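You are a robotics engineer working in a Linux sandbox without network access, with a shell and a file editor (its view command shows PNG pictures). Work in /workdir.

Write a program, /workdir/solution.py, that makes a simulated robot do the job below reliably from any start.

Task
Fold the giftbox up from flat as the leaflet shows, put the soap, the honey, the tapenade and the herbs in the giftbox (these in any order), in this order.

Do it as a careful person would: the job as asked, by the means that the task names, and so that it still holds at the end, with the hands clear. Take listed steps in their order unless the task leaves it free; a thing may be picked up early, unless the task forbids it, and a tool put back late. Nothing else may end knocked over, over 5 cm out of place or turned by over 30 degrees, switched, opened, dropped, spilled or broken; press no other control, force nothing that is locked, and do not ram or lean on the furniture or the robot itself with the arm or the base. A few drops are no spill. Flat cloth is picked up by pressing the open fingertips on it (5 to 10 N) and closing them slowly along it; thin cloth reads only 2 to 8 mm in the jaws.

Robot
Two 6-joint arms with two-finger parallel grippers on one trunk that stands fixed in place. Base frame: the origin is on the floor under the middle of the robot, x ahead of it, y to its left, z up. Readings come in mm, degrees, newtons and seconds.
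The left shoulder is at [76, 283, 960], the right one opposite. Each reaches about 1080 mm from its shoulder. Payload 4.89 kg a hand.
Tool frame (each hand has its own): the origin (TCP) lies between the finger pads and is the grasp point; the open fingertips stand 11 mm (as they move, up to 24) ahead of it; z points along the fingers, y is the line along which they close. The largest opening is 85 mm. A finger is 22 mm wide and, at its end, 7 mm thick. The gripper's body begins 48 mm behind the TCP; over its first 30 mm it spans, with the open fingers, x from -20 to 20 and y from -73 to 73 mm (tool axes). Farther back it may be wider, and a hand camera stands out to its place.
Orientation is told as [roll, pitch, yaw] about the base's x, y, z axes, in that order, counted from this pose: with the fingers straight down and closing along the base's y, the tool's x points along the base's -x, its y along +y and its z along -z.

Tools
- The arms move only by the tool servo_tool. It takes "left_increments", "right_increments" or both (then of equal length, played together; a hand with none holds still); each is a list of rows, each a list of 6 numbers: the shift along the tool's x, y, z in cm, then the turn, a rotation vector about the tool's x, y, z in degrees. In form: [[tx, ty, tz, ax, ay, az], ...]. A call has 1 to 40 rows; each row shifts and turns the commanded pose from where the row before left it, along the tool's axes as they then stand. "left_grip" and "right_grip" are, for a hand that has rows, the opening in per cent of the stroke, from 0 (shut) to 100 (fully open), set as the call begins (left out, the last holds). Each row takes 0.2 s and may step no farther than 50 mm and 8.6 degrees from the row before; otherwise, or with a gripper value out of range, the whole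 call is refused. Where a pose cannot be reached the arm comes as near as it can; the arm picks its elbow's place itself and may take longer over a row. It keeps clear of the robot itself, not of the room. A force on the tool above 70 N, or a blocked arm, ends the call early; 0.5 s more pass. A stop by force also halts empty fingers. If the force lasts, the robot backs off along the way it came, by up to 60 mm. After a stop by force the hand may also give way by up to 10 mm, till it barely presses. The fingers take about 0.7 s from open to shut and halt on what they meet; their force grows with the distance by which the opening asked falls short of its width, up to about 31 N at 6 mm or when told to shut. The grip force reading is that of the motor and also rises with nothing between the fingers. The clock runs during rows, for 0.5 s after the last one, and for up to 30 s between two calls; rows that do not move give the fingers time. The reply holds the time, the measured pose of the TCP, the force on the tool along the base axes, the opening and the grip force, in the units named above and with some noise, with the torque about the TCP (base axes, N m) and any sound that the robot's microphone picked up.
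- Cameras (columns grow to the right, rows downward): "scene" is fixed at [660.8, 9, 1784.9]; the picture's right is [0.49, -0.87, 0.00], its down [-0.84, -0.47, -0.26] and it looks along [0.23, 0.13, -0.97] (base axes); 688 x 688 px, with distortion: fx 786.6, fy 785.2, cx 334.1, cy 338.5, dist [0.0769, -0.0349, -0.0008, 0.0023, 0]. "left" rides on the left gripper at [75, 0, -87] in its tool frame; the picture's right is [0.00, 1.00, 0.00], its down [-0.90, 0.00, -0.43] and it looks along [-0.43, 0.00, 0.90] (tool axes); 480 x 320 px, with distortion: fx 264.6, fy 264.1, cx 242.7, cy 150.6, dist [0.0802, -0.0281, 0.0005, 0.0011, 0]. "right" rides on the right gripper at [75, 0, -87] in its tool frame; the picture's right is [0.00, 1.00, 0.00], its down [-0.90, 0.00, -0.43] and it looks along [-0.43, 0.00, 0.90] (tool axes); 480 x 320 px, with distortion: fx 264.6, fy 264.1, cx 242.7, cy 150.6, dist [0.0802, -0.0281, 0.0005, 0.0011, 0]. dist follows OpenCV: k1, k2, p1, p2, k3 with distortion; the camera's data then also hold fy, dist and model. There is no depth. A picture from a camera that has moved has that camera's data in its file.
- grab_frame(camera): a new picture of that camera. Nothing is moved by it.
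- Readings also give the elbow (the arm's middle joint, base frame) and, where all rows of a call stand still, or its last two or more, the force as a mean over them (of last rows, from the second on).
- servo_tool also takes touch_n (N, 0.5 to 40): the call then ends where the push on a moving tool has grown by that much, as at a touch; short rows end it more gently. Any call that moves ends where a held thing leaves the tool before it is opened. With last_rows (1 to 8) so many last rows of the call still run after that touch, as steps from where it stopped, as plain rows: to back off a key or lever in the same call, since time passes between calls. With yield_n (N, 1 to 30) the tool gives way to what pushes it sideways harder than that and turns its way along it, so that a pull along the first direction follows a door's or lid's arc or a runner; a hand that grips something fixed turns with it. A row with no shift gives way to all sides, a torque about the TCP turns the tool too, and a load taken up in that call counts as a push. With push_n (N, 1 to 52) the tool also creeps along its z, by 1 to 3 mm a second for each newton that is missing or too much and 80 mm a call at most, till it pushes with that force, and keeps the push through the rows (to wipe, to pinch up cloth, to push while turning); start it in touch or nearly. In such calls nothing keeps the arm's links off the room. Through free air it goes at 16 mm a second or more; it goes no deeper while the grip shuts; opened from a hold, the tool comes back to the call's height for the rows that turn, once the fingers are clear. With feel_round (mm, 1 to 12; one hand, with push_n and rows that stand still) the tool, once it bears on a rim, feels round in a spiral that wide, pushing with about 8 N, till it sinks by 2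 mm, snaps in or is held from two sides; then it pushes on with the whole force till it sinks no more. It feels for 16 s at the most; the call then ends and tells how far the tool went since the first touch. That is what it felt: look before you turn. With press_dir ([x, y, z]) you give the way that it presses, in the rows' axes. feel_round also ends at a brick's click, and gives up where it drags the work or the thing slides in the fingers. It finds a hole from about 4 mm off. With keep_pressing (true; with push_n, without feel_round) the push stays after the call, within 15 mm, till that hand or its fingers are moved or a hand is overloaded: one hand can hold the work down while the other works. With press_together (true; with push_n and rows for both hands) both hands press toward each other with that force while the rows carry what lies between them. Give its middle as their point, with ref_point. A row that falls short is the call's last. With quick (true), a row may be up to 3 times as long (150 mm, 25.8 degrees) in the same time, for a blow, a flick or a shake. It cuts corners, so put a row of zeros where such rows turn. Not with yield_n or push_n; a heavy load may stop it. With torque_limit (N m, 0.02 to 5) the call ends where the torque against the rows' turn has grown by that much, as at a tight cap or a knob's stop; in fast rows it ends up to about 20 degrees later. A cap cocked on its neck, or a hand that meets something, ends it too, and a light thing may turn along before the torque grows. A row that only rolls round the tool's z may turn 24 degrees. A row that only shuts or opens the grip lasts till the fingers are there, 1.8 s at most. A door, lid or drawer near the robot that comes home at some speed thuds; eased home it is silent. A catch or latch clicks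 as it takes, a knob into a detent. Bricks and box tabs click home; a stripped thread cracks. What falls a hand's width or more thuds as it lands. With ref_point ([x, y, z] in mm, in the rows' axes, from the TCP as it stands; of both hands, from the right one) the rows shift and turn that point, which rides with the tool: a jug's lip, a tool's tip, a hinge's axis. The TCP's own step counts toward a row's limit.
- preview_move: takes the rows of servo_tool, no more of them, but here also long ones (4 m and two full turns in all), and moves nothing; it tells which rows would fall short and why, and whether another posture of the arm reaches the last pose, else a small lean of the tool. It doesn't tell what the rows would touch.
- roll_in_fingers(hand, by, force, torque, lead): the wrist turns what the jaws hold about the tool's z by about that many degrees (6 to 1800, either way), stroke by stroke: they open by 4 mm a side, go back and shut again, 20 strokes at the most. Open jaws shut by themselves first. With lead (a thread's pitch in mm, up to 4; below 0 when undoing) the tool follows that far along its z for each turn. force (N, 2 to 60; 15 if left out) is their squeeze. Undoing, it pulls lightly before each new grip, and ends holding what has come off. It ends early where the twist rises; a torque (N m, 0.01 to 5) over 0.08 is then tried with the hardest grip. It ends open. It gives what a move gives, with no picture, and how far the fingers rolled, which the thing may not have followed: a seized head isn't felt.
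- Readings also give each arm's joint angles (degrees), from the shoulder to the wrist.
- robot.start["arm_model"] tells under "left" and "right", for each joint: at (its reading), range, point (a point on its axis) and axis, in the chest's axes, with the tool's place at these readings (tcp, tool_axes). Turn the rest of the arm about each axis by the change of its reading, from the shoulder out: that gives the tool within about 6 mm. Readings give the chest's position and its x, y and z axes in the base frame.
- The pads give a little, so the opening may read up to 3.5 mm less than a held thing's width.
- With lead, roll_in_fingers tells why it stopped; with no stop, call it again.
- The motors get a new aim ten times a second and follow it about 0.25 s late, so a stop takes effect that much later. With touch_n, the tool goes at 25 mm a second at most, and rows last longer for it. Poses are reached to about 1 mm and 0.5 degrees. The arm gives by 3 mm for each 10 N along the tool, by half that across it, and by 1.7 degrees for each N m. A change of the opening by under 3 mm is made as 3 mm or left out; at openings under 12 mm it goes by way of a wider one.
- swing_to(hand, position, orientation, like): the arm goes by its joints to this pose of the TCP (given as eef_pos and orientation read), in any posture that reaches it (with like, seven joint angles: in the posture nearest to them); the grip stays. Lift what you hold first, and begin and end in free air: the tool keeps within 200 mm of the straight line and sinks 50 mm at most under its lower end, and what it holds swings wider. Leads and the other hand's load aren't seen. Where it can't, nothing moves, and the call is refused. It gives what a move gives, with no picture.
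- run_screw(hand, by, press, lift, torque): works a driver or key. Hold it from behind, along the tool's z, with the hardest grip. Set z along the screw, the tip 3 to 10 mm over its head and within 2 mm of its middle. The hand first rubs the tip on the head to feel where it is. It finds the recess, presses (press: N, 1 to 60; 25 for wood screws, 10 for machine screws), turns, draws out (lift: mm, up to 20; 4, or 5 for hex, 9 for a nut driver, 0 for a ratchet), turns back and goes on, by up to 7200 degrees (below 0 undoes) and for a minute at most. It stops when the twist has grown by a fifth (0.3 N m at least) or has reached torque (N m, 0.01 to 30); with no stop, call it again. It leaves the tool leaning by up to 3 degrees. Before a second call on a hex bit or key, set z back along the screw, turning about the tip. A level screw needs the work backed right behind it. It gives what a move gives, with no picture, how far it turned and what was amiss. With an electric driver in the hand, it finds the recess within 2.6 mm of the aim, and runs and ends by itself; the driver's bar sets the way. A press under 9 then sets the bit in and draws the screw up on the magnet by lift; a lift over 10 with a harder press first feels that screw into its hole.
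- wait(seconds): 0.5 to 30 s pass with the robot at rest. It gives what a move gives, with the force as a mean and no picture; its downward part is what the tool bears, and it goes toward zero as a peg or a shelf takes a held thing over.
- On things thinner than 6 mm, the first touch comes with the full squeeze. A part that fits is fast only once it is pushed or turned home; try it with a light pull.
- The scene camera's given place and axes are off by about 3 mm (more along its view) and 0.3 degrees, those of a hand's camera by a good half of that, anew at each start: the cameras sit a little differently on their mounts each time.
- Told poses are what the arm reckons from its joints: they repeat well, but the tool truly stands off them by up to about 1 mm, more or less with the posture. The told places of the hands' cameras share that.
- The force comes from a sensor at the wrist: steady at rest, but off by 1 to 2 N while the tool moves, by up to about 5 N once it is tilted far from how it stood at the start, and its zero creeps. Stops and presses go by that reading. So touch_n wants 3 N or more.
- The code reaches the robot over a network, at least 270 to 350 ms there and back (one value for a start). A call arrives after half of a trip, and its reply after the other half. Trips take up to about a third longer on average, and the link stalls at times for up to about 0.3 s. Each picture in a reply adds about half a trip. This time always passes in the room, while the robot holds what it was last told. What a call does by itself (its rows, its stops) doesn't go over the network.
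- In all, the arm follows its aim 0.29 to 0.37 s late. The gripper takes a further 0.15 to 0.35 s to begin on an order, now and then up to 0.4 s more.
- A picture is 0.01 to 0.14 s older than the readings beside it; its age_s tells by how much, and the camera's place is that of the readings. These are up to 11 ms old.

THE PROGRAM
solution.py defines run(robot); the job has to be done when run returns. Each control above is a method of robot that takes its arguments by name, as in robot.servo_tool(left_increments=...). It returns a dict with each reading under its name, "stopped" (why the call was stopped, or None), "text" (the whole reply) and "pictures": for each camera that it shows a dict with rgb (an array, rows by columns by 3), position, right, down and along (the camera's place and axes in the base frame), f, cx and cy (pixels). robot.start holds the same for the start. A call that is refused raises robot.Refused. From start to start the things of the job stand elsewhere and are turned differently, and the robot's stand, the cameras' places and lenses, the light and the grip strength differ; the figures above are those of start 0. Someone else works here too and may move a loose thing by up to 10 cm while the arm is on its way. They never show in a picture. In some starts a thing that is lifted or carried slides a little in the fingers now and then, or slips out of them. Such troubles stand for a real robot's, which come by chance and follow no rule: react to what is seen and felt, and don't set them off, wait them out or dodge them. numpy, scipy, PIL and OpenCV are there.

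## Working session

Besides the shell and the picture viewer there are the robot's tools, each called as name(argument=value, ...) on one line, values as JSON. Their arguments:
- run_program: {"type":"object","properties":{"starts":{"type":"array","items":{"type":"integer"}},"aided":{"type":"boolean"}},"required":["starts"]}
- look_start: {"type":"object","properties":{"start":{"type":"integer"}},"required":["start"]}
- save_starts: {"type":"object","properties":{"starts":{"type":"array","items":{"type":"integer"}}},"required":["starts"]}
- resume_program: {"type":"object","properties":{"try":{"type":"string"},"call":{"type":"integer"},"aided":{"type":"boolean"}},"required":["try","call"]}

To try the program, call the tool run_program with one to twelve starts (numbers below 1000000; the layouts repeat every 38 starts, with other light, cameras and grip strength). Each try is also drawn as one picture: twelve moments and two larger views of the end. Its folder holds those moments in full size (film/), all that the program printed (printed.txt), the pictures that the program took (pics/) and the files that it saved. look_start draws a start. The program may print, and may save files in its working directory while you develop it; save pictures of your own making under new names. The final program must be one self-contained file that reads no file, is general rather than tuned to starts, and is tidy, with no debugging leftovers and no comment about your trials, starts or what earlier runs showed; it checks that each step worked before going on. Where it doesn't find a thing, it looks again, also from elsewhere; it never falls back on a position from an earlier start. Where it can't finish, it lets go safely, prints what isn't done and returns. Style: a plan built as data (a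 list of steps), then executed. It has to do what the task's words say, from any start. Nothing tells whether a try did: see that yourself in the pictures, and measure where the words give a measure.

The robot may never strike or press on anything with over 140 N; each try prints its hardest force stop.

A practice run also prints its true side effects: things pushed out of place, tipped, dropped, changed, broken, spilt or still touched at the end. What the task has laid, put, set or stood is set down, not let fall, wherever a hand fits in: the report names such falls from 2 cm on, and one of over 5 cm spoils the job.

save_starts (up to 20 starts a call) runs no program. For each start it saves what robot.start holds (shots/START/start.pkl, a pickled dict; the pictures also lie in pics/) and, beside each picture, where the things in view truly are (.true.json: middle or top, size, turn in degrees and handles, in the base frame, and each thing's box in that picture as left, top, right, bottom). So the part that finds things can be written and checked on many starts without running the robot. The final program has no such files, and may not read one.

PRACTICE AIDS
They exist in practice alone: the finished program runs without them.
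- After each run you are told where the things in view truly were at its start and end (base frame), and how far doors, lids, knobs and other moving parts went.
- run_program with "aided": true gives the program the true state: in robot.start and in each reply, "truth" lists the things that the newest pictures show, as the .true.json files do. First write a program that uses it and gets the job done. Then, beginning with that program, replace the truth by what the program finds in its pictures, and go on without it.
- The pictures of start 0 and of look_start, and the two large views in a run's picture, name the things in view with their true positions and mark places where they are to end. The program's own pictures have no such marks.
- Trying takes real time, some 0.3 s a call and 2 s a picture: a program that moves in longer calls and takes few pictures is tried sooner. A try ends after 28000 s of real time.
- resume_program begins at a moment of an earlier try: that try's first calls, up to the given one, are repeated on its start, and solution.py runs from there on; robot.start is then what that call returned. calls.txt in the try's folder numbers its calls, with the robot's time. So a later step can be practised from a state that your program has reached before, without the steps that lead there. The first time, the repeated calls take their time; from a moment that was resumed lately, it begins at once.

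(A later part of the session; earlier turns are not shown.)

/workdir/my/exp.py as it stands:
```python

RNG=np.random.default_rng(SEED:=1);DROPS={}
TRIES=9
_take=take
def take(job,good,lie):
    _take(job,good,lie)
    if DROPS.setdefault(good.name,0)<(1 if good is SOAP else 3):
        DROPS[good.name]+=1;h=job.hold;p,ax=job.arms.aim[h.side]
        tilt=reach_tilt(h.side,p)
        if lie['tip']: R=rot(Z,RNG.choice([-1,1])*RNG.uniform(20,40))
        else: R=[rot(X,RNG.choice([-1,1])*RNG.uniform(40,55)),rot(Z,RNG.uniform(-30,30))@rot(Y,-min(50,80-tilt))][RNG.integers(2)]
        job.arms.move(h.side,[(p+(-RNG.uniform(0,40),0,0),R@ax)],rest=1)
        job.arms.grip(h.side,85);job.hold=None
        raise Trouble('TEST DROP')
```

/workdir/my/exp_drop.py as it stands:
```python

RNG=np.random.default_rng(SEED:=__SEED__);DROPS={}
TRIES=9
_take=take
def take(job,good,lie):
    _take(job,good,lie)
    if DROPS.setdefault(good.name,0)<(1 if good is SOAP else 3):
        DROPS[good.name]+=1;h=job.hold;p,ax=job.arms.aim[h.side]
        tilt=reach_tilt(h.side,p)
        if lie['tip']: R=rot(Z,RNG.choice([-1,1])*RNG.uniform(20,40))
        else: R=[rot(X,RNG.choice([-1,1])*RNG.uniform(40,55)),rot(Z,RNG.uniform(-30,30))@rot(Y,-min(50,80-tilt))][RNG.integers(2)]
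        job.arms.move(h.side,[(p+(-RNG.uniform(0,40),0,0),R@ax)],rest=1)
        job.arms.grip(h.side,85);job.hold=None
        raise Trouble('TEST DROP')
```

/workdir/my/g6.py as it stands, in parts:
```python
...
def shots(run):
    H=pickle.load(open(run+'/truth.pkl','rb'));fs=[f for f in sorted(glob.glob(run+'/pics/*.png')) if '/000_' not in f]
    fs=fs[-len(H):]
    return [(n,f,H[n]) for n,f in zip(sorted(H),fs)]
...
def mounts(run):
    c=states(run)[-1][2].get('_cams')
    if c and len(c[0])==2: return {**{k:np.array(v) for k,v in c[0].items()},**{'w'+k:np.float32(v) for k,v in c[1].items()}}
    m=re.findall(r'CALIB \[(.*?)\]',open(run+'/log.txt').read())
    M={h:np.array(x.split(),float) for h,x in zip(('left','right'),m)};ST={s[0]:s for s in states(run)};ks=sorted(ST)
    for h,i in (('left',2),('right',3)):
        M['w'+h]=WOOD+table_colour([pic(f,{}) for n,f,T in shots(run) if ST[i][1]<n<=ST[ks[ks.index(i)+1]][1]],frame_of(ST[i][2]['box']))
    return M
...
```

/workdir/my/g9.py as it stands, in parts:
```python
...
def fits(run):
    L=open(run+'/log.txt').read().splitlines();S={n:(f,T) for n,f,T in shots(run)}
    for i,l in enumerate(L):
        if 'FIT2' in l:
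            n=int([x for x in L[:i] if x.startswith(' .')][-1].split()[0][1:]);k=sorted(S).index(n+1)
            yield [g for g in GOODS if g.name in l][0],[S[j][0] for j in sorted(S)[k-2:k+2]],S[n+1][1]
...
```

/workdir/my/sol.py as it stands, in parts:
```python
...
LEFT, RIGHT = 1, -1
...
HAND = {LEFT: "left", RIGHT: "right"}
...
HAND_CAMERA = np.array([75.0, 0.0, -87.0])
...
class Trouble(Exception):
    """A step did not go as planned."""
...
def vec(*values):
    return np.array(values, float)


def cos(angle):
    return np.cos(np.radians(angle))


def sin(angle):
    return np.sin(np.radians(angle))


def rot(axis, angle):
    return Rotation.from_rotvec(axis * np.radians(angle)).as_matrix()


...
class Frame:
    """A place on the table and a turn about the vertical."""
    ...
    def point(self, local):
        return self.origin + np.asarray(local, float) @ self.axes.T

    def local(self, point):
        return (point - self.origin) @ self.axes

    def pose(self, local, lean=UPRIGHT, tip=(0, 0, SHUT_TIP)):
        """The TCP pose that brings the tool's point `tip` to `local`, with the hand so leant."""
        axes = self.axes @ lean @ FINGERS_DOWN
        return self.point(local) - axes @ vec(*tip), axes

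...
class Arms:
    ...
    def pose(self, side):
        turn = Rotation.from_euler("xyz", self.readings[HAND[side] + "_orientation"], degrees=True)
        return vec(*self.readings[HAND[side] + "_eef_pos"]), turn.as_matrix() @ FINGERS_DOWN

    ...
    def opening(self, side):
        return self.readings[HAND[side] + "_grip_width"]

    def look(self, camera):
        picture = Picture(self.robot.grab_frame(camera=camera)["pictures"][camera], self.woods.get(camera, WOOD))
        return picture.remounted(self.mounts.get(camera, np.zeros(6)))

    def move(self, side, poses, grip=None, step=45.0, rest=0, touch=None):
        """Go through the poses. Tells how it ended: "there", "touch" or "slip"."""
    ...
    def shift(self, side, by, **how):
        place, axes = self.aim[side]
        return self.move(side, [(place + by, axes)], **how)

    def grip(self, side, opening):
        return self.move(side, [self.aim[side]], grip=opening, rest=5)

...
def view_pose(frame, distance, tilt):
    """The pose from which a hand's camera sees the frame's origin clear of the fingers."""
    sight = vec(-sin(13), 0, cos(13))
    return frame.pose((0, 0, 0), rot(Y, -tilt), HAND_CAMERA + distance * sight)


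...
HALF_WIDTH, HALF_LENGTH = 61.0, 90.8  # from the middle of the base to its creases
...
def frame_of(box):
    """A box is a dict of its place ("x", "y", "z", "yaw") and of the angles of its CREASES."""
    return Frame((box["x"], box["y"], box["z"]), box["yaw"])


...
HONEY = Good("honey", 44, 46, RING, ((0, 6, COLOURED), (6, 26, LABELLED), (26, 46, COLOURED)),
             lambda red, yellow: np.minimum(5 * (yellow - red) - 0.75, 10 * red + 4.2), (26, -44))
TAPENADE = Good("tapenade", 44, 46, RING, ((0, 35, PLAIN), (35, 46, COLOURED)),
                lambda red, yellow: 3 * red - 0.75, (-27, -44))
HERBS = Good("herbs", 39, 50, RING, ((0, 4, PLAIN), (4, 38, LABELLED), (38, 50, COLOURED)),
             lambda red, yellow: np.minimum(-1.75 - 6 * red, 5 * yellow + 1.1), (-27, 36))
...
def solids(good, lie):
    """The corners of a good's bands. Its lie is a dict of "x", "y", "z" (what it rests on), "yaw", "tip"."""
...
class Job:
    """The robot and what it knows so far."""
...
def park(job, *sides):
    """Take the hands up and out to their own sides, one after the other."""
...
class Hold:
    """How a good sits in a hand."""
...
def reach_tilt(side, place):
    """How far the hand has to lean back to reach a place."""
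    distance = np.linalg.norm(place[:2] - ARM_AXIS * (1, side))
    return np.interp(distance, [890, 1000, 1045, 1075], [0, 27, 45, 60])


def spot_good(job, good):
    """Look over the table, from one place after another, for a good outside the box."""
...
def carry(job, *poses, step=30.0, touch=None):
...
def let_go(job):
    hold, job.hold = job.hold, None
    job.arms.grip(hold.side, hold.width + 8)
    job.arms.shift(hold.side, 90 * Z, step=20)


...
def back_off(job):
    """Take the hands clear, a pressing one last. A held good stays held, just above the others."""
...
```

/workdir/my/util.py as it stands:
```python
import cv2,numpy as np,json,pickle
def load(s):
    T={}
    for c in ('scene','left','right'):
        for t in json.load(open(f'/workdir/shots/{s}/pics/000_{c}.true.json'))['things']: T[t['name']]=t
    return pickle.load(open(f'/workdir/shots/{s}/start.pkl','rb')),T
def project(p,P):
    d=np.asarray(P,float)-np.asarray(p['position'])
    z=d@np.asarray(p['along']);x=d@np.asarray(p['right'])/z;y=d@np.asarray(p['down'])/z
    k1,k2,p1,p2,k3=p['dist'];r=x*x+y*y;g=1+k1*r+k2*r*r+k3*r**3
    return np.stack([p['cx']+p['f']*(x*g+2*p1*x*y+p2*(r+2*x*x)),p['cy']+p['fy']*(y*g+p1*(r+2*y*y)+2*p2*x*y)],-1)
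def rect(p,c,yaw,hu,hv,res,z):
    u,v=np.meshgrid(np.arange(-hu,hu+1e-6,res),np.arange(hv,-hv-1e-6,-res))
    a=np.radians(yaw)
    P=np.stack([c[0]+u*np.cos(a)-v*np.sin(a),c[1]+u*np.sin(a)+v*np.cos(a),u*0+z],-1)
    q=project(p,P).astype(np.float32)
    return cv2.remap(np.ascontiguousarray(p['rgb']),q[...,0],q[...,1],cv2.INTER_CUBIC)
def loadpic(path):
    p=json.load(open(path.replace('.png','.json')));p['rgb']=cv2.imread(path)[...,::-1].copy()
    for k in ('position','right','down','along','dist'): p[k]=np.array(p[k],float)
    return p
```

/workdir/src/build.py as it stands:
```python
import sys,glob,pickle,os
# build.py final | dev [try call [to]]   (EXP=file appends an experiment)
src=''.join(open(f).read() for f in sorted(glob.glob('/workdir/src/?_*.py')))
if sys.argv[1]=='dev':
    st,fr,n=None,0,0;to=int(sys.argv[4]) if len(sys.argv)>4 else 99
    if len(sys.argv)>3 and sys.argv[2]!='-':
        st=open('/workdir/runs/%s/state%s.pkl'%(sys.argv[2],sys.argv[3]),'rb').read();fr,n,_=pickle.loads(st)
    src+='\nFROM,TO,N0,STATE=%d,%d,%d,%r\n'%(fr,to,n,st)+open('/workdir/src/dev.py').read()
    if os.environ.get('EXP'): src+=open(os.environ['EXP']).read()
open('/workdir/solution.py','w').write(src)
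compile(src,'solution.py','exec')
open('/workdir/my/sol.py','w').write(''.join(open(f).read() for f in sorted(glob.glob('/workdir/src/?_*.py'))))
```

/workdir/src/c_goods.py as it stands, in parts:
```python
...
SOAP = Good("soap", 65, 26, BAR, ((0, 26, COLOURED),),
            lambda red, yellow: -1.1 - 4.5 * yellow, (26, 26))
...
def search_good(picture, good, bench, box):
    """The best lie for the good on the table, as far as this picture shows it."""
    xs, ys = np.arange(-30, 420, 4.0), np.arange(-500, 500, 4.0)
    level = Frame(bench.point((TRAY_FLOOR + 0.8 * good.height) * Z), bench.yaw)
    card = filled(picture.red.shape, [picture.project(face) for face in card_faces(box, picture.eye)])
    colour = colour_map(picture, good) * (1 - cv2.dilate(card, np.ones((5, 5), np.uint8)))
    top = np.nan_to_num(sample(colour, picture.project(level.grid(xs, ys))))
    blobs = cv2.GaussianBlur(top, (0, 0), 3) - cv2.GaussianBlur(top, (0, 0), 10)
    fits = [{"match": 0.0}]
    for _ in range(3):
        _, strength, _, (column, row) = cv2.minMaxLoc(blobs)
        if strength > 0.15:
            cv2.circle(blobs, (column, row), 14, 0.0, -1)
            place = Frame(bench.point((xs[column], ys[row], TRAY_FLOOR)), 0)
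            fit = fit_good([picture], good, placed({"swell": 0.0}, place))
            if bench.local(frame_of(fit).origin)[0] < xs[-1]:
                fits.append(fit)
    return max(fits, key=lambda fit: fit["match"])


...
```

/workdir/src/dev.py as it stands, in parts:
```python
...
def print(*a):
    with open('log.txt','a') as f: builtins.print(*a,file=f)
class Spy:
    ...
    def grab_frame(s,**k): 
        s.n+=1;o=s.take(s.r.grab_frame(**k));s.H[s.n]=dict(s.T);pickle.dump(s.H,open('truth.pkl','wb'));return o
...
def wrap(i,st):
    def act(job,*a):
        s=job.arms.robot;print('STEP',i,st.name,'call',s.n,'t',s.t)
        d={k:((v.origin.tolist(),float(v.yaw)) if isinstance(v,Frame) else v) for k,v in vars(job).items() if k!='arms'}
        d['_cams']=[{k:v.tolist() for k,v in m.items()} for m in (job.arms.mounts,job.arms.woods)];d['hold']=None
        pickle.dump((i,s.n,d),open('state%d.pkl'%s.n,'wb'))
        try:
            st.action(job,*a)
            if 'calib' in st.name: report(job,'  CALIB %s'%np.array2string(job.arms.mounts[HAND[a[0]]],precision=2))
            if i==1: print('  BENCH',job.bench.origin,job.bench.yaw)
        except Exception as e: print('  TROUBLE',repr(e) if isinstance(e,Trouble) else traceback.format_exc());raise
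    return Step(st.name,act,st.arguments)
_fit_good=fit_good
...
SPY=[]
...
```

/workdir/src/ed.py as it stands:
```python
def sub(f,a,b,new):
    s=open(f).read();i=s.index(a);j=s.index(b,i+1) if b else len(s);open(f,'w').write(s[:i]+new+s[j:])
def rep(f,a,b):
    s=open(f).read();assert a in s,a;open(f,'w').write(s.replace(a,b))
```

```bash
cd /workdir && sed -i 's/return Step(st.name,act,st.arguments)/return Step(st.name,act,st.arguments,st.needed_later)/' src/dev.py; awk '/call 303/,/call 375/' runs/054*/log.txt | grep -E 'FIT|STEP' | cut -c1-90; cat > my/j2.py <<'E'
from g6 import *
run='/workdir/runs/054_start1336';S=shots(run);M=mounts(run)
from PIL import Image,ImageDraw
fs=[(n,f) for n,f,T in S if 285<n<338 and 'scene' not in f]
W=Image.new('RGB',(480*4,320*((len(fs)+3)//4)))
for i,(n,f) in enumerate(fs):
    im=Image.open(f).convert('RGB');ImageDraw.Draw(im).text((5,5),str(n),fill='white');W.paste(im,(480*(i%4),320*(i//4)))
W.resize((1440,W.height*3//4)).save('/workdir/my/m.png')
E
cd my && python3 j2.py
```

```text
STEP 18 put the honey in the giftbox call 303 t 664.0
  FIT1 honey [885.8 249.8 774. ] yaw -112 tip 90 m 0.63 ERR [18337.8  3370.8 60804. ] -71.
  FIT1 honey [1148.   -91.1  774. ] yaw -84 tip 90 m 0.87 ERR [18600.   3029.9 60804. ] -7
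  FIT1 honey [885.2 284.4 774. ] yaw -55 tip 90 m 0.60 ERR [18337.2  3405.4 60804. ] -71.0
  FIT1 honey [1154.   -73.1  774. ] yaw -117 tip 90 m 0.68 ERR [18606.   3047.9 60804. ] -
  FIT1 honey [888.3  31.7 774. ] yaw -254 tip 90 m 0.65 ERR [18340.3  3152.7 60804. ] -71.
  FIT1 honey [881.5 -17.3 774. ] yaw -91 tip 90 m 0.53 ERR [18333.5  3103.7 60804. ] -71.0
  FIT1 honey [771.4 255.6 774. ] yaw 0 tip 0 m 0.60 ERR [18223.4  3376.6 60804. ] -71.0 72
  FIT1 honey [757.4 281.  774. ] yaw -102 tip 90 m 0.62 ERR [18209.4  3402.  60804. ] -71.
  FIT1 honey [1146.   -75.1  774. ] yaw -112 tip 90 m 0.80 ERR [18598.   3045.9 60804. ] -
  FIT1 honey [785.6  51.4 774. ] yaw -93 tip 90 m 0.75 ERR [18237.6  3172.4 60804. ] -71.0
  FIT1 honey [1154.4   35.9  774. ] yaw -114 tip 90 m 0.90 ERR [18606.4  3156.9 60804. ] -
  FIT1 honey [786.6 265.9 774. ] yaw 0 tip 0 m 0.59 ERR [18238.6  3386.9 60804. ] -71.0 72
  FIT1 honey [876.7 410.4 774. ] yaw 0 tip 0 m 0.52 ERR [18328.7  3531.4 60804. ] -71.0 72
  FIT1 honey [775.3 366.8 774. ] yaw -94 tip 90 m 0.57 ERR [18227.3  3487.8 60804. ] -71.0
  FIT1 honey [740.2 255.  774. ] yaw 0 tip 0 m 0.58 ERR [18192.2  3376.  60804. ] -71.0 72
  FIT1 honey [739.  249.6 774. ] yaw 0 tip 0 m 0.58 ERR [18191.   3370.6 60804. ] -71.0 72
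  FIT1 honey [1149.7  -81.6  774. ] yaw -86 tip 90 m 0.83 ERR [18601.7  3039.4 60804. ] -7
  FIT1 honey [747.8 254.8 774. ] yaw 12 tip 90 m 0.60 ERR [18199.8  3375.8 60804. ] -71.0 
  FIT1 honey [743.2 187.6 774. ] yaw 0 tip 0 m 0.40 ERR [18195.2  3308.6 60804. ] -71.0 72
  FIT1 honey [708.3 128.3 774. ] yaw 10 tip 90 m 0.73 ERR [18160.3  3249.3 60804. ] -71.0 
  FIT1 honey [786.8 117.4 774. ] yaw 88 tip 90 m 0.71 ERR [18238.8  3238.4 60804. ] -71.0 
  FIT1 honey [770.  129.7 774. ] yaw 11 tip 90 m 0.83 ERR [18222.   3250.7 60804. ] -71.0 
  FIT1 honey [1153.5  -79.1  774. ] yaw -58 tip 90 m 0.70 ERR [18605.5  3041.9 60804. ] -7
  FIT1 honey [752.8 130.  774. ] yaw 10 tip 90 m 0.89 ERR [18204.8  3251.  60804. ] -71.0 
  FIT1 honey [780.8 129.5 774. ] yaw -6 tip 90 m 0.91 ERR [18232.8  3250.5 60804. ] -71.0 
  FIT2 honey [768.8 111.7 770. ] yaw 88 tip 90 m 0.82 ERR [18220.8  3232.7 60800. ] -71.0 
STEP 18 put the honey in the giftbox call 339 t 741.5
  FIT1 honey [885.3 252.8 774. ] yaw -112 tip 90 m 0.63 ERR [18337.3  3373.8 60804. ] -71.
  FIT1 honey [1148.5  -91.6  774. ] yaw -84 tip 90 m 0.87 ERR [18600.5  3029.4 60804. ] -7
  FIT1 honey [885.2 285.4 774. ] yaw -55 tip 90 m 0.59 ERR [18337.2  3406.4 60804. ] -71.0
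  FIT1 honey [1153.   -74.1  774. ] yaw -120 tip 90 m 0.68 ERR [18605.   3046.9 60804. ] -
  FIT1 honey [887.2  32.8 774. ] yaw 106 tip 90 m 0.65 ERR [18339.2  3153.8 60804. ] -71.0
  FIT1 honey [881.  -17.3 774. ] yaw -92 tip 90 m 0.54 ERR [18333.   3103.7 60804. ] -71.0
  FIT1 honey [769.4 255.6 774. ] yaw 0 tip 0 m 0.61 ERR [18221.4  3376.6 60804. ] -71.0 72
  FIT1 honey [754.4 285.  774. ] yaw 76 tip 90 m 0.64 ERR [18206.4  3406.  60804. ] -71.0 
  FIT1 honey [1146.5  -75.1  774. ] yaw -114 tip 90 m 0.80 ERR [18598.5  3045.9 60804. ] -
  FIT1 honey [787.1  50.4 774. ] yaw 81 tip 90 m 0.74 ERR [18239.1  3171.4 60804. ] -71.0 
  FIT1 honey [1154.4   35.9  774. ] yaw -114 tip 90 m 0.89 ERR [18606.4  3156.9 60804. ] -
  FIT1 honey [786.1 266.  774. ] yaw 0 tip 0 m 0.60 ERR [18238.1  3387.  60804. ] -71.0 72
  FIT1 honey [877.7 409.9 774. ] yaw 0 tip 0 m 0.53 ERR [18329.7  3530.9 60804. ] -71.0 72
  FIT1 honey [775.3 367.8 774. ] yaw -90 tip 90 m 0.58 ERR [18227.3  3488.8 60804. ] -71.0
  FIT1 honey [738.7 250.5 774. ] yaw 0 tip 0 m 0.58 ERR [18190.7  3371.5 60804. ] -71.0 72
  FIT1 honey [741.4 251.6 774. ] yaw 0 tip 0 m 0.57 ERR [18193.4  3372.6 60804. ] -71.0 72
  FIT1 honey [797.2 211.5 774. ] yaw 0 tip 0 m 0.54 ERR [18249.2  3332.5 60804. ] -71.0 72
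  FIT1 honey [1150.3  -80.1  774. ] yaw -90 tip 90 m 0.81 ERR [18602.3  3040.9 60804. ] -7
  FIT1 honey [783.3 253.7 774. ] yaw -84 tip 90 m 0.58 ERR [18235.3  3374.7 60804. ] -71.0
  FIT1 honey [742.2 199.1 774. ] yaw 0 tip 0 m 0.40 ERR [18194.2  3320.1 60804. ] -71.0 72
  FIT1 honey [708.3 128.3 774. ] yaw 9 tip 90 m 0.73 ERR [18160.3  3249.3 60804. ] -71.0 7
  FIT1 honey [787.5 117.4 774. ] yaw 86 tip 90 m 0.73 ERR [18239.5  3238.4 60804. ] -71.0 
  FIT1 honey [765.9 130.3 774. ] yaw -173 tip 90 m 0.80 ERR [18217.9  3251.3 60804. ] -71.
  FIT1 honey [1153.   -79.1  774. ] yaw -59 tip 90 m 0.70 ERR [18605.   3041.9 60804. ] -7
  FIT1 honey [752.8 131.  774. ] yaw 10 tip 90 m 0.89 ERR [18204.8  3252.  60804. ] -71.0 
  FIT1 honey [780.8 130.  774. ] yaw -186 tip 90 m 0.92 ERR [18232.8  3251.  60804. ] -71.
  FIT2 honey [768.5 111.7 770.5] yaw 88 tip 90 m 0.82 ERR [18220.5  3232.7 60800.5] -71.0 
STEP 18 put the honey in the giftbox call 375 t 818.8
```

View /workdir/my/m.png

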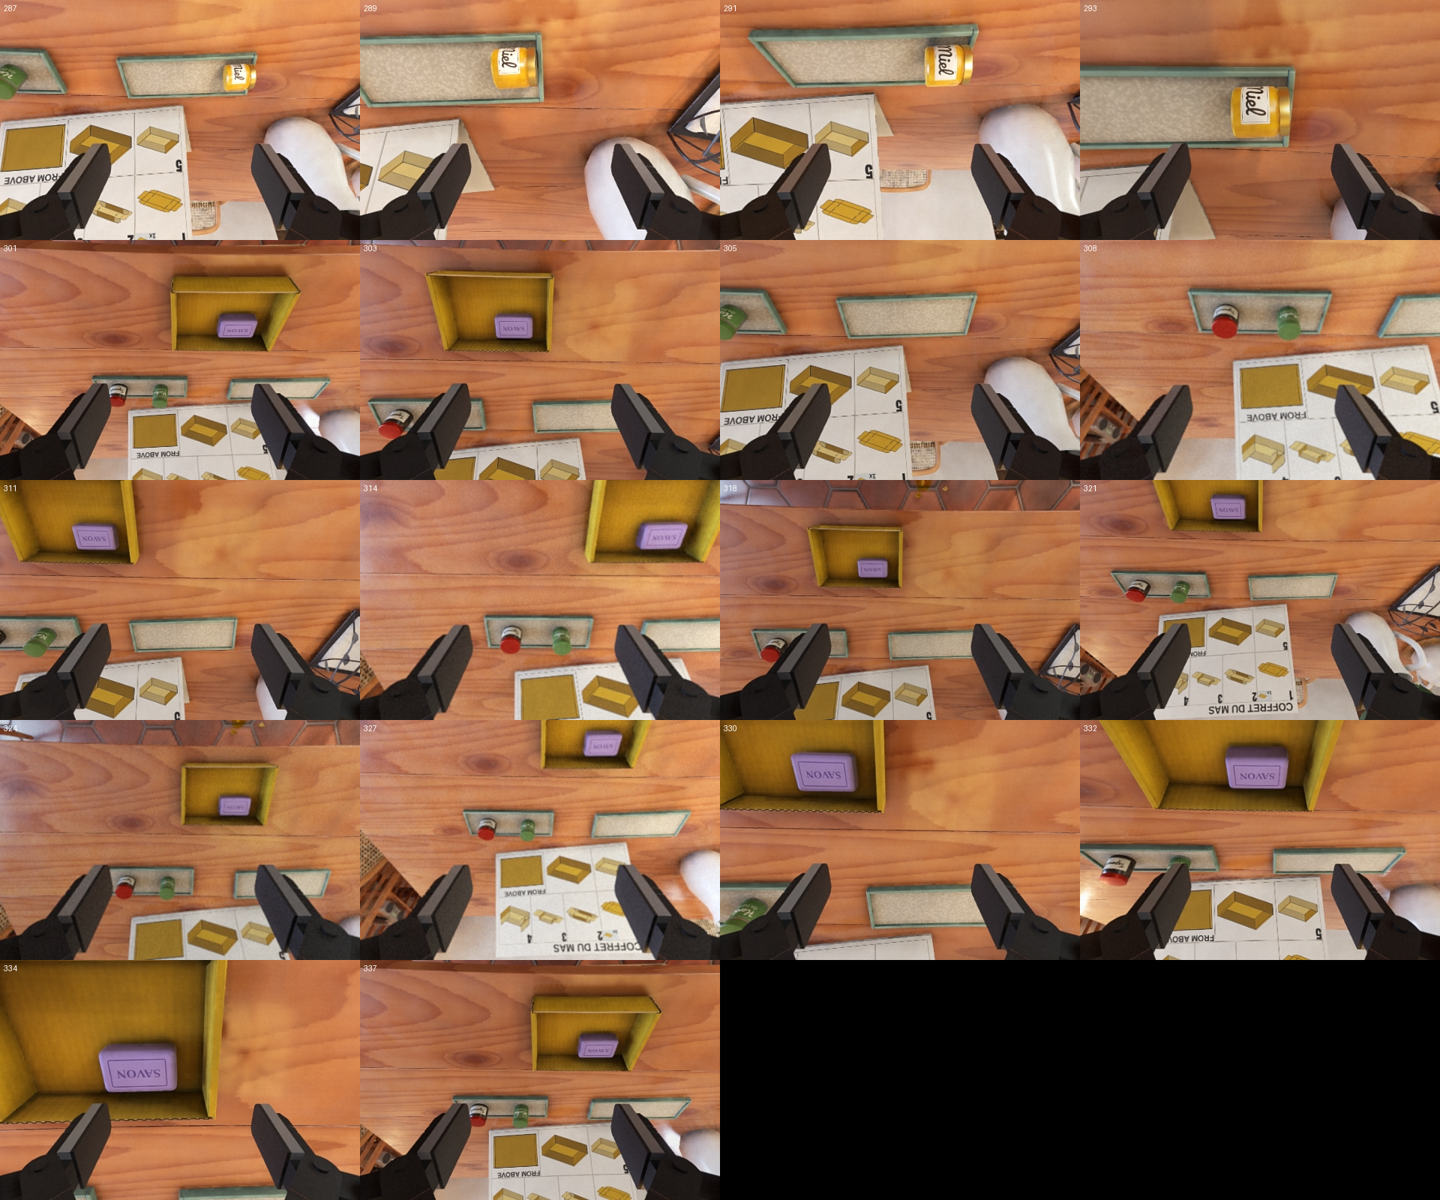

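```bash
cd /workdir/src && python3 - <<'E'
from ed import *
rep('c_goods.py','''            if bench.local(frame_of(fit).origin)[0] < xs[-1]:
                fits.append(fit)
''','''            foot = frame_of(fit).origin
            clearance = np.abs(frame_of(box).local(foot)[:2]) - (HALF_WIDTH, HALF_LENGTH)
            if clearance.max() > 10 and bench.local(foot)[0] < xs[-1]:
                fits.append(fit)
''')
rep('c_goods.py','The best lie for the good on the table, as far','The best lie for the good on the table outside the box, as far')
rep('../my/exp_drop.py','p+(-RNG.uniform(0,40),0,0)','p+(0,0,-40 if lie["tip"] else 0)')
rep('../my/exp_drop.py','(1 if good is SOAP else 3)','(0 if good is SOAP else 3)')
E
cd ..; sed 's/__SEED__/2/' my/exp_drop.py > my/exp.py; cd src; EXP=../my/exp.py python3 build.py dev 049_start1336 224
```

```text
(no output)
```

resume_program(try="049_start1336", call=224, aided=true)

```text
start 1336: the program ran to its end; ended at 1033 s after 271 calls; force stops 0; side effects: none; picture: runs/055_start1336/film.png
truly, at the start (base frame, mm): giftbox middle [817.0, 30.0, 766.0], turned -80.0 degrees; soap middle [999.0, 174.0, 786.0], turned -73.0 degrees; giftbox inside top [821.0, 31.0, 767.0], turned -80.0 degrees; honey middle [995.0, 284.0, 796.0], turned -88.0 degrees; tapenade middle [986.0, -192.0, 796.0], turned -91.0 degrees; herbs middle [988.0, -82.0, 798.0], turned -91.0 degrees; giftbox left front ear middle [717.0, 129.0, 766.0], turned to 0.0 degrees (shut 90.0, open 0.0); giftbox left inner wall middle [789.0, 189.0, 766.0], turned to 0.0 degrees (shut 90.0, open 0.0); giftbox left wall top middle [793.0, 166.0, 766.0], turned to 0.0 degrees (shut 90.0, open 0.0); giftbox right front ear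 middle [757.0, -97.0, 766.0], turned to 0.0 degrees (shut 90.0, open 0.0); giftbox left outer wall middle [798.0, 142.0, 766.0], turned to 0.0 degrees (shut 90.0, open 0.0); giftbox front wall middle [735.0, 16.0, 766.0], turned to 0.0 degrees (shut 90.0, open 0.0); giftbox right inner wall middle [845.0, -128.0, 766.0], turned to 0.0 degrees (shut 90.0, open 0.0); giftbox right wall top middle [841.0, -105.0, 766.0], turned to 0.0 degrees (shut 90.0, open 0.0); giftbox right outer wall middle [837.0, -81.0, 766.0], turned to 0.0 degrees (shut 90.0, open 0.0); giftbox left back ear middle [878.0, 158.0, 766.0], turned to 0.0 degrees (shut 90.0, open 0.0)
truly, at the end (base frame, mm): giftbox middle [741.0, 50.0, 766.0], turned 89.0 degrees; soap middle [768.0, 77.0, 780.0], turned -91.0 degrees; giftbox inside top [737.0, 50.0, 767.0], turned 89.0 degrees; honey middle [765.0, 5.0, 790.0], turned -82.0 degrees; tapenade middle [712.0, 6.0, 790.0], turned -69.0 degrees; herbs middle [708.0, 86.0, 786.0], turned 179.0 degrees; giftbox left wall top middle [739.0, -39.0, 810.0], turned to 88.7 degrees (shut 90.0, open 0.0); giftbox right wall top middle [742.0, 138.0, 810.0], turned to 88.7 degrees (shut 90.0, open 0.0); giftbox left outer wall middle [739.0, -41.0, 788.0], turned to 89.4 degrees (shut 90.0, open 0.0); giftbox right outer wall middle [742.0, 141.0, 788.0], turned to 89.4 degrees (shut 90.0, open 0.0); giftbox left inner wall middle [739.0, -36.0, 788.0], turned to 90.3 degrees (shut 90.0, open 0.0); giftbox right inner wall middle [742.0, 136.0, 788.0], turned to 90.3 degrees (shut 90.0, open 0.0); giftbox back wall middle [680.0, 51.0, 788.0], turned to 90.1 degrees (shut 90.0, open 0.0)
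truly, parts that move: giftbox left front ear turns from 90 (shut) to 0 (open) degrees: 0 at the start, 0 to 0 on the way, 0 at the end; giftbox left inner wall turns from 90 (shut) to 0 (open) degrees: 0 at the start, 0 to 90.3 on the way, 90.3 at the end; giftbox left wall top turns from 90 (shut) to 0 (open) degrees: 0 at the start, 0 to 88.7 on the way, 88.7 at the end; giftbox right front ear turns from 90 (shut) to 0 (open) degrees: 0 at the start, 0 to 0 on the way, 0 at the end; giftbox left outer wall turns from 90 (shut) to 0 (open) degrees: 0 at the start, 0 to 89.4 on the way, 89.4 at the end; giftbox front wall turns from 90 (shut) to 0 (open) degrees: 0 at the start, 0 to 89.4 on the way, 89.4 at the end; giftbox right inner wall turns from 90 (shut) to 0 (open) degrees: 0 at the start, 0 to 90.3 on the way, 90.3 at the end; giftbox right wall top turns from 90 (shut) to 0 (open) degrees: 0 at the start, 0 to 88.7 on the way, 88.7 at the end
```

```bash
cd /workdir && grep -E 'FIT2|TROUBLE|INSIDE|done' runs/055*/log.txt | cut -c1-150
```

```text
  FIT2 soap [998.1 172.8 774. ] yaw 18 tip 0 m 0.97 ERR [-0.9 -1.2  1. ] 17.0 0
  INSIDE 1.00 0.05 0.00 0.00
  FIT2 honey [995.1 283.3 774. ] yaw 0 tip 0 m 0.94 ERR [ 0.1 -0.7  1. ] 2.0 0
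  TROUBLE Trouble('TEST DROP')
  FIT2 honey [996.1 294.8 773.5] yaw 0 tip 0 m 0.94 ERR [ 1.1 -0.2  0.5] 5.0 0
  TROUBLE Trouble('TEST DROP')
  FIT2 honey [993.5 282.8 774. ] yaw 0 tip 0 m 0.95 ERR [ 0.5 -0.2  1. ] 13.0 0
  TROUBLE Trouble('TEST DROP')
  FIT2 honey [989.7 291.8 774. ] yaw 0 tip 0 m 0.94 ERR [ 0.7 -0.2  1. ] 4.0 0
  INSIDE 1.00 1.00 0.00 0.01
  FIT2 tapenade [ 985.3 -192.2  774. ] yaw 0 tip 0 m 0.97 ERR [-0.7 -0.2  1. ] -1.0 0
  TROUBLE Trouble('TEST DROP')
  FIT2 tapenade [ 983.8 -192.7  774. ] yaw 0 tip 0 m 0.96 ERR [-0.2  0.3  1. ] -33.0 0
  TROUBLE Trouble('TEST DROP')
  FIT2 tapenade [ 981.4 -188.2  773.5] yaw 0 tip 0 m 0.97 ERR [ 0.4 -0.2  0.5] -11.0 0
  TROUBLE Trouble('the tapenade slipped out')
  FIT2 tapenade [ 983.4 -186.2  774. ] yaw 0 tip 0 m 0.97 ERR [-0.6 -0.2  1. ] -10.0 0
  TROUBLE Trouble('TEST DROP')
  FIT2 tapenade [ 981.  -181.2  774. ] yaw 0 tip 0 m 0.97 ERR [-0.  -0.2  1. ] 21.0 0
  INSIDE 1.00 1.00 1.00 0.01
  FIT2 herbs [988.9 -81.8 772. ] yaw 0 tip 0 m 0.94 ERR [ 0.9  0.2 -1. ] -1.0 0
  TROUBLE Trouble('TEST DROP')
  FIT2 herbs [974.5 -93.3 776.5] yaw -170 tip 90 m 0.95 ERR [ 0.5  0.7 11.5] 5.0 84
  TROUBLE Trouble('TEST DROP')
  FIT2 herbs [1003.4 -108.2  773.5] yaw -112 tip 90 m 0.95 ERR [-0.6  0.8  8.5] 66.0 90
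  TROUBLE Trouble('the right hand fell short of its aim')
  INSIDE 1.00 1.00 1.00 0.94
The job is done.
```

```bash
cd /workdir && cat > my/exp_lay.py <<'E'

DROPS={};HOME={}
TRIES=14
_take=take
def take(job,good,lie):
    _take(job,good,lie)
    if good is not SOAP and DROPS.setdefault(good.name,0)<8:
        DROPS[good.name]+=1;h=job.hold;p,ax=job.arms.aim[h.side];home=HOME.setdefault(good.name,h.source.origin+(0,30 if good is TAPENADE else -30,0))
        if lie['tip']:
            foot=Frame(home,min(h.source.yaw+(40 if h.side==RIGHT else -40),62));foot=Frame(home,max(foot.yaw,-62))
            try: carry(job,h.pose(foot,40))
            except Trouble:
                if not job.hold: raise
            job.arms.shift(h.side,-50*Z,step=4,touch=4);let_go(job)
        else:
            job.arms.move(h.side,[(vec(*home[:2],p[2]),rot(X,-h.side*66)@ax)],rest=1)
            job.arms.grip(h.side,85);job.hold=None
        raise Trouble('TEST DROP')
E
cd src; EXP=../my/exp_lay.py python3 build.py dev 049_start1336 224
```

```text
(no output)
```

resume_program(try="049_start1336", call=224, aided=true)

```text
start 1336: the program ran to its end; ended at 1974 s after 754 calls; force stops 0; side effects: gift herbs was dropped, not set down; herbs was let fall 7 cm into its place; picture: runs/056_start1336/film.png
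truly, at the start (base frame, mm): giftbox middle [817.0, 30.0, 766.0], turned -80.0 degrees; soap middle [999.0, 174.0, 786.0], turned -73.0 degrees; giftbox inside top [821.0, 31.0, 767.0], turned -80.0 degrees; honey middle [995.0, 284.0, 796.0], turned -88.0 degrees; tapenade middle [986.0, -192.0, 796.0], turned -91.0 degrees; herbs middle [988.0, -82.0, 798.0], turned -91.0 degrees; giftbox left front ear middle [717.0, 129.0, 766.0], turned to 0.0 degrees (shut 90.0, open 0.0); giftbox left inner wall middle [789.0, 189.0, 766.0], turned to 0.0 degrees (shut 90.0, open 0.0); giftbox left wall top middle [793.0, 166.0, 766.0], turned to 0.0 degrees (shut 90.0, open 0.0); giftbox right front ear middle [757.0, -97.0, 766.0], turned to 0.0 degrees (shut 90.0, open 0.0); giftbox left outer wall middle [798.0, 142.0, 766.0], turned to 0.0 degrees (shut 90.0, open 0.0); giftbox front wall middle [735.0, 16.0, 766.0], turned to 0.0 degrees (shut 90.0, open 0.0); giftbox right inner wall middle [845.0, -128.0, 766.0], turned to 0.0 degrees (shut 90.0, open 0.0); giftbox right wall top middle [841.0, -105.0, 766.0], turned to 0.0 degrees (shut 90.0, open 0.0); giftbox right outer wall middle [837.0, -81.0, 766.0], turned to 0.0 degrees (shut 90.0, open 0.0); giftbox left back ear middle [878.0, 158.0, 766.0], turned to 0.0 degrees (shut 90.0, open 0.0)
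truly, at the end (base frame, mm): giftbox middle [739.0, 48.0, 766.0], turned 90.0 degrees; soap middle [766.0, 78.0, 780.0], turned -91.0 degrees; giftbox inside top [735.0, 48.0, 767.0], turned 90.0 degrees; honey middle [764.0, 5.0, 790.0], turned 94.0 degrees; tapenade middle [712.0, 2.0, 790.0], turned -135.0 degrees; herbs middle [989.0, -110.0, 793.0], turned 53.0 degrees; giftbox left back ear middle [704.0, -41.0, 786.0], turned to 89.5 degrees (shut 90.0, open 0.0); giftbox left wall top middle [739.0, -41.0, 810.0], turned to 88.7 degrees (shut 90.0, open 0.0); giftbox right back ear middle [705.0, 136.0, 786.0], turned to 89.5 degrees (shut 90.0, open 0.0); giftbox right wall top middle [739.0, 136.0, 810.0], turned to 88.7 degrees (shut 90.0, open 0.0); giftbox left outer wall middle [739.0, -43.0, 788.0], turned to 89.4 degrees (shut 90.0, open 0.0); giftbox left inner wall middle [739.0, -38.0, 788.0], turned to 90.3 degrees (shut 90.0, open 0.0); giftbox right outer wall middle [739.0, 139.0, 788.0], turned to 89.4 degrees (shut 90.0, open 0.0); giftbox right inner wall middle [739.0, 134.0, 788.0], turned to 90.3 degrees (shut 90.0, open 0.0); giftbox back wall middle [678.0, 48.0, 788.0], turned to 90.1 degrees (shut 90.0, open 0.0)
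truly, parts that move: giftbox left front ear turns from 90 (shut) to 0 (open) degrees: 0 at the start, 0 to 89.5 on the way, 89.5 at the end; giftbox left inner wall turns from 90 (shut) to 0 (open) degrees: 0 at the start, 0 to 90.3 on the way, 90.3 at the end; giftbox left wall top turns from 90 (shut) to 0 (open) degrees: 0 at the start, 0 to 88.7 on the way, 88.7 at the end; giftbox right front ear turns from 90 (shut) to 0 (open) degrees: 0 at the start, 0 to 89.5 on the way, 89.5 at the end; giftbox left outer wall turns from 90 (shut) to 0 (open) degrees: 0 at the start, 0 to 89.4 on the way, 89.4 at the end; giftbox front wall turns from 90 (shut) to 0 (open) degrees: 0 at the start, 0 to 89.4 on the way, 89.4 at the end; giftbox right inner wall turns from 90 (shut) to 0 (open) degrees: 0 at the start, 0 to 90.3 on the way, 90.3 at the end; giftbox right wall top turns from 90 (shut) to 0 (open) degrees: 0 at the start, 0 to 88.7 on the way, 88.7 at the end
```

```bash
cd /workdir && grep -E 'FIT2|TROUBLE|INSIDE|done' runs/056*/log.txt | grep -v 'TEST DROP' | cut -c1-150
```

```text
  FIT2 soap [997.7 173.2 774.5] yaw 18 tip 0 m 0.98 ERR [-1.3 -0.8  1.5] 17.0 0
  INSIDE 1.00 0.04 0.00 0.00
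  FIT2 honey [994.7 283.7 774.5] yaw 0 tip 0 m 0.94 ERR [-0.3 -0.3  1.5] 2.0 0
  FIT2 honey [995.2 231.7 774. ] yaw 0 tip 0 m 0.95 ERR [ 0.2 -0.3  1. ] 6.0 0
  FIT2 honey [998.6 232.2 773.5] yaw 0 tip 0 m 0.93 ERR [ 0.6 -0.8  0.5] 34.0 0
  FIT2 honey [989.1 231.9 773.5] yaw 0 tip 0 m 0.93 ERR [ 0.1 -0.1  0.5] 58.0 0
  TROUBLE Trouble('the honey slipped out')
  FIT2 honey [988.2 233.8 774. ] yaw 0 tip 0 m 0.93 ERR [ 0.2 -0.2  1. ] 54.0 0
  FIT2 honey [996.6 230.7 774. ] yaw 0 tip 0 m 0.94 ERR [-0.4 -0.3  1. ] 74.0 0
  FIT2 honey [997.  231.8 773. ] yaw 0 tip 0 m 0.96 ERR [ 1.  -0.2 -0. ] -79.0 0
  FIT2 honey [994.5 231.3 773. ] yaw 0 tip 0 m 0.97 ERR [ 0.5 -0.7 -0. ] -60.0 0
  FIT2 honey [994.7 231.8 774. ] yaw 0 tip 0 m 0.98 ERR [-0.3 -0.2  1. ] -35.0 0
  FIT2 honey [983.2 234.1 772. ] yaw 0 tip 0 m 0.97 ERR [ 1.2 -0.9 -1. ] 3.0 0
  INSIDE 1.00 1.00 0.00 0.01
  FIT2 tapenade [ 985.8 -192.2  774. ] yaw 0 tip 0 m 0.97 ERR [-0.2 -0.2  1. ] -1.0 0
  FIT2 tapenade [ 987.  -161.3  773. ] yaw 0 tip 0 m 0.94 ERR [ 1.   0.7 -0. ] 39.0 0
  FIT2 tapenade [ 986.3 -162.2  774. ] yaw 0 tip 0 m 0.94 ERR [ 0.3 -0.2  1. ] 76.0 0
  FIT2 tapenade [ 985.8 -161.2  774. ] yaw 0 tip 0 m 0.94 ERR [-0.2 -0.2  1. ] -64.0 0
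  FIT2 tapenade [ 986.4 -160.7  774. ] yaw 0 tip 0 m 0.94 ERR [-0.6  0.3  1. ] -24.0 0
  FIT2 tapenade [ 985.8 -161.7  774. ] yaw 0 tip 0 m 0.95 ERR [-0.2  0.3  1. ] 15.0 0
  FIT2 tapenade [ 985.8 -161.2  774. ] yaw 0 tip 0 m 0.94 ERR [-0.2  0.8  1. ] 55.0 0
  FIT2 tapenade [ 985.3 -161.7  774. ] yaw 0 tip 0 m 0.95 ERR [-0.7  0.3  1. ] -85.0 0
  FIT2 tapenade [ 987.3 -161.2  774. ] yaw 0 tip 0 m 0.94 ERR [ 0.3 -0.2  1. ] -45.0 0
  INSIDE 1.00 1.00 1.00 0.01
  FIT2 herbs [987.8 -81.8 772.5] yaw 0 tip 0 m 0.94 ERR [-0.2  0.2 -0.5] -1.0 0
  FIT2 herbs [989.2 -87.8 772.5] yaw 0 tip 0 m 0.94 ERR [ 0.2  0.2 -0.5] -5.0 0
  FIT2 herbs [993.4 -76.8 773.5] yaw 0 tip 0 m 0.95 ERR [-0.6  1.2  0.5] -31.0 0
  FIT2 herbs [960.4 -83.6 777. ] yaw -160 tip 90 m 0.92 ERR [-0.6  0.4 11. ] 5.0 82
  TROUBLE Trouble('the herbs slipped out')
  FIT2 herbs [ 984.7 -111.9  772. ] yaw -118 tip 90 m 0.91 ERR [-0.3  2.1  6. ] 57.0 90
  FIT2 herbs [ 986.2 -111.8  774. ] yaw -77 tip 90 m 0.84 ERR [-1.8 -0.8  9. ] -78.0 90
  FIT2 herbs [ 988.8 -111.2  772. ] yaw -32 tip 90 m 0.68 ERR [-0.2 -1.2  7. ] -37.0 90
  TROUBLE Trouble('lost sight of the herbs')
  FIT2 herbs [ 986.7 -113.1  774. ] yaw -28 tip 90 m 0.67 ERR [-2.3 -3.1  9. ] -37.0 90
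  TROUBLE Trouble('lost sight of the herbs')
  FIT2 herbs [ 986.7 -113.1  774. ] yaw -29 tip 90 m 0.67 ERR [-2.3 -3.1  9. ] -37.0 90
  TROUBLE Trouble('lost sight of the herbs')
  FIT2 herbs [ 987.2 -112.1  773.5] yaw -31 tip 90 m 0.68 ERR [-1.8 -2.1  8.5] -37.0 90
  TROUBLE Trouble('lost sight of the herbs')
  FIT2 herbs [ 986.7 -112.1  774. ] yaw -30 tip 90 m 0.67 ERR [-2.3 -2.1  9. ] -37.0 90
  TROUBLE Trouble('lost sight of the herbs')
  INSIDE 1.00 1.00 1.00 0.01
  INSIDE 1.00 1.00 1.00 0.00
  TROUBLE Trouble('the herbs cannot be seen in the giftbox')
Not done: put the herbs in the giftbox.
```

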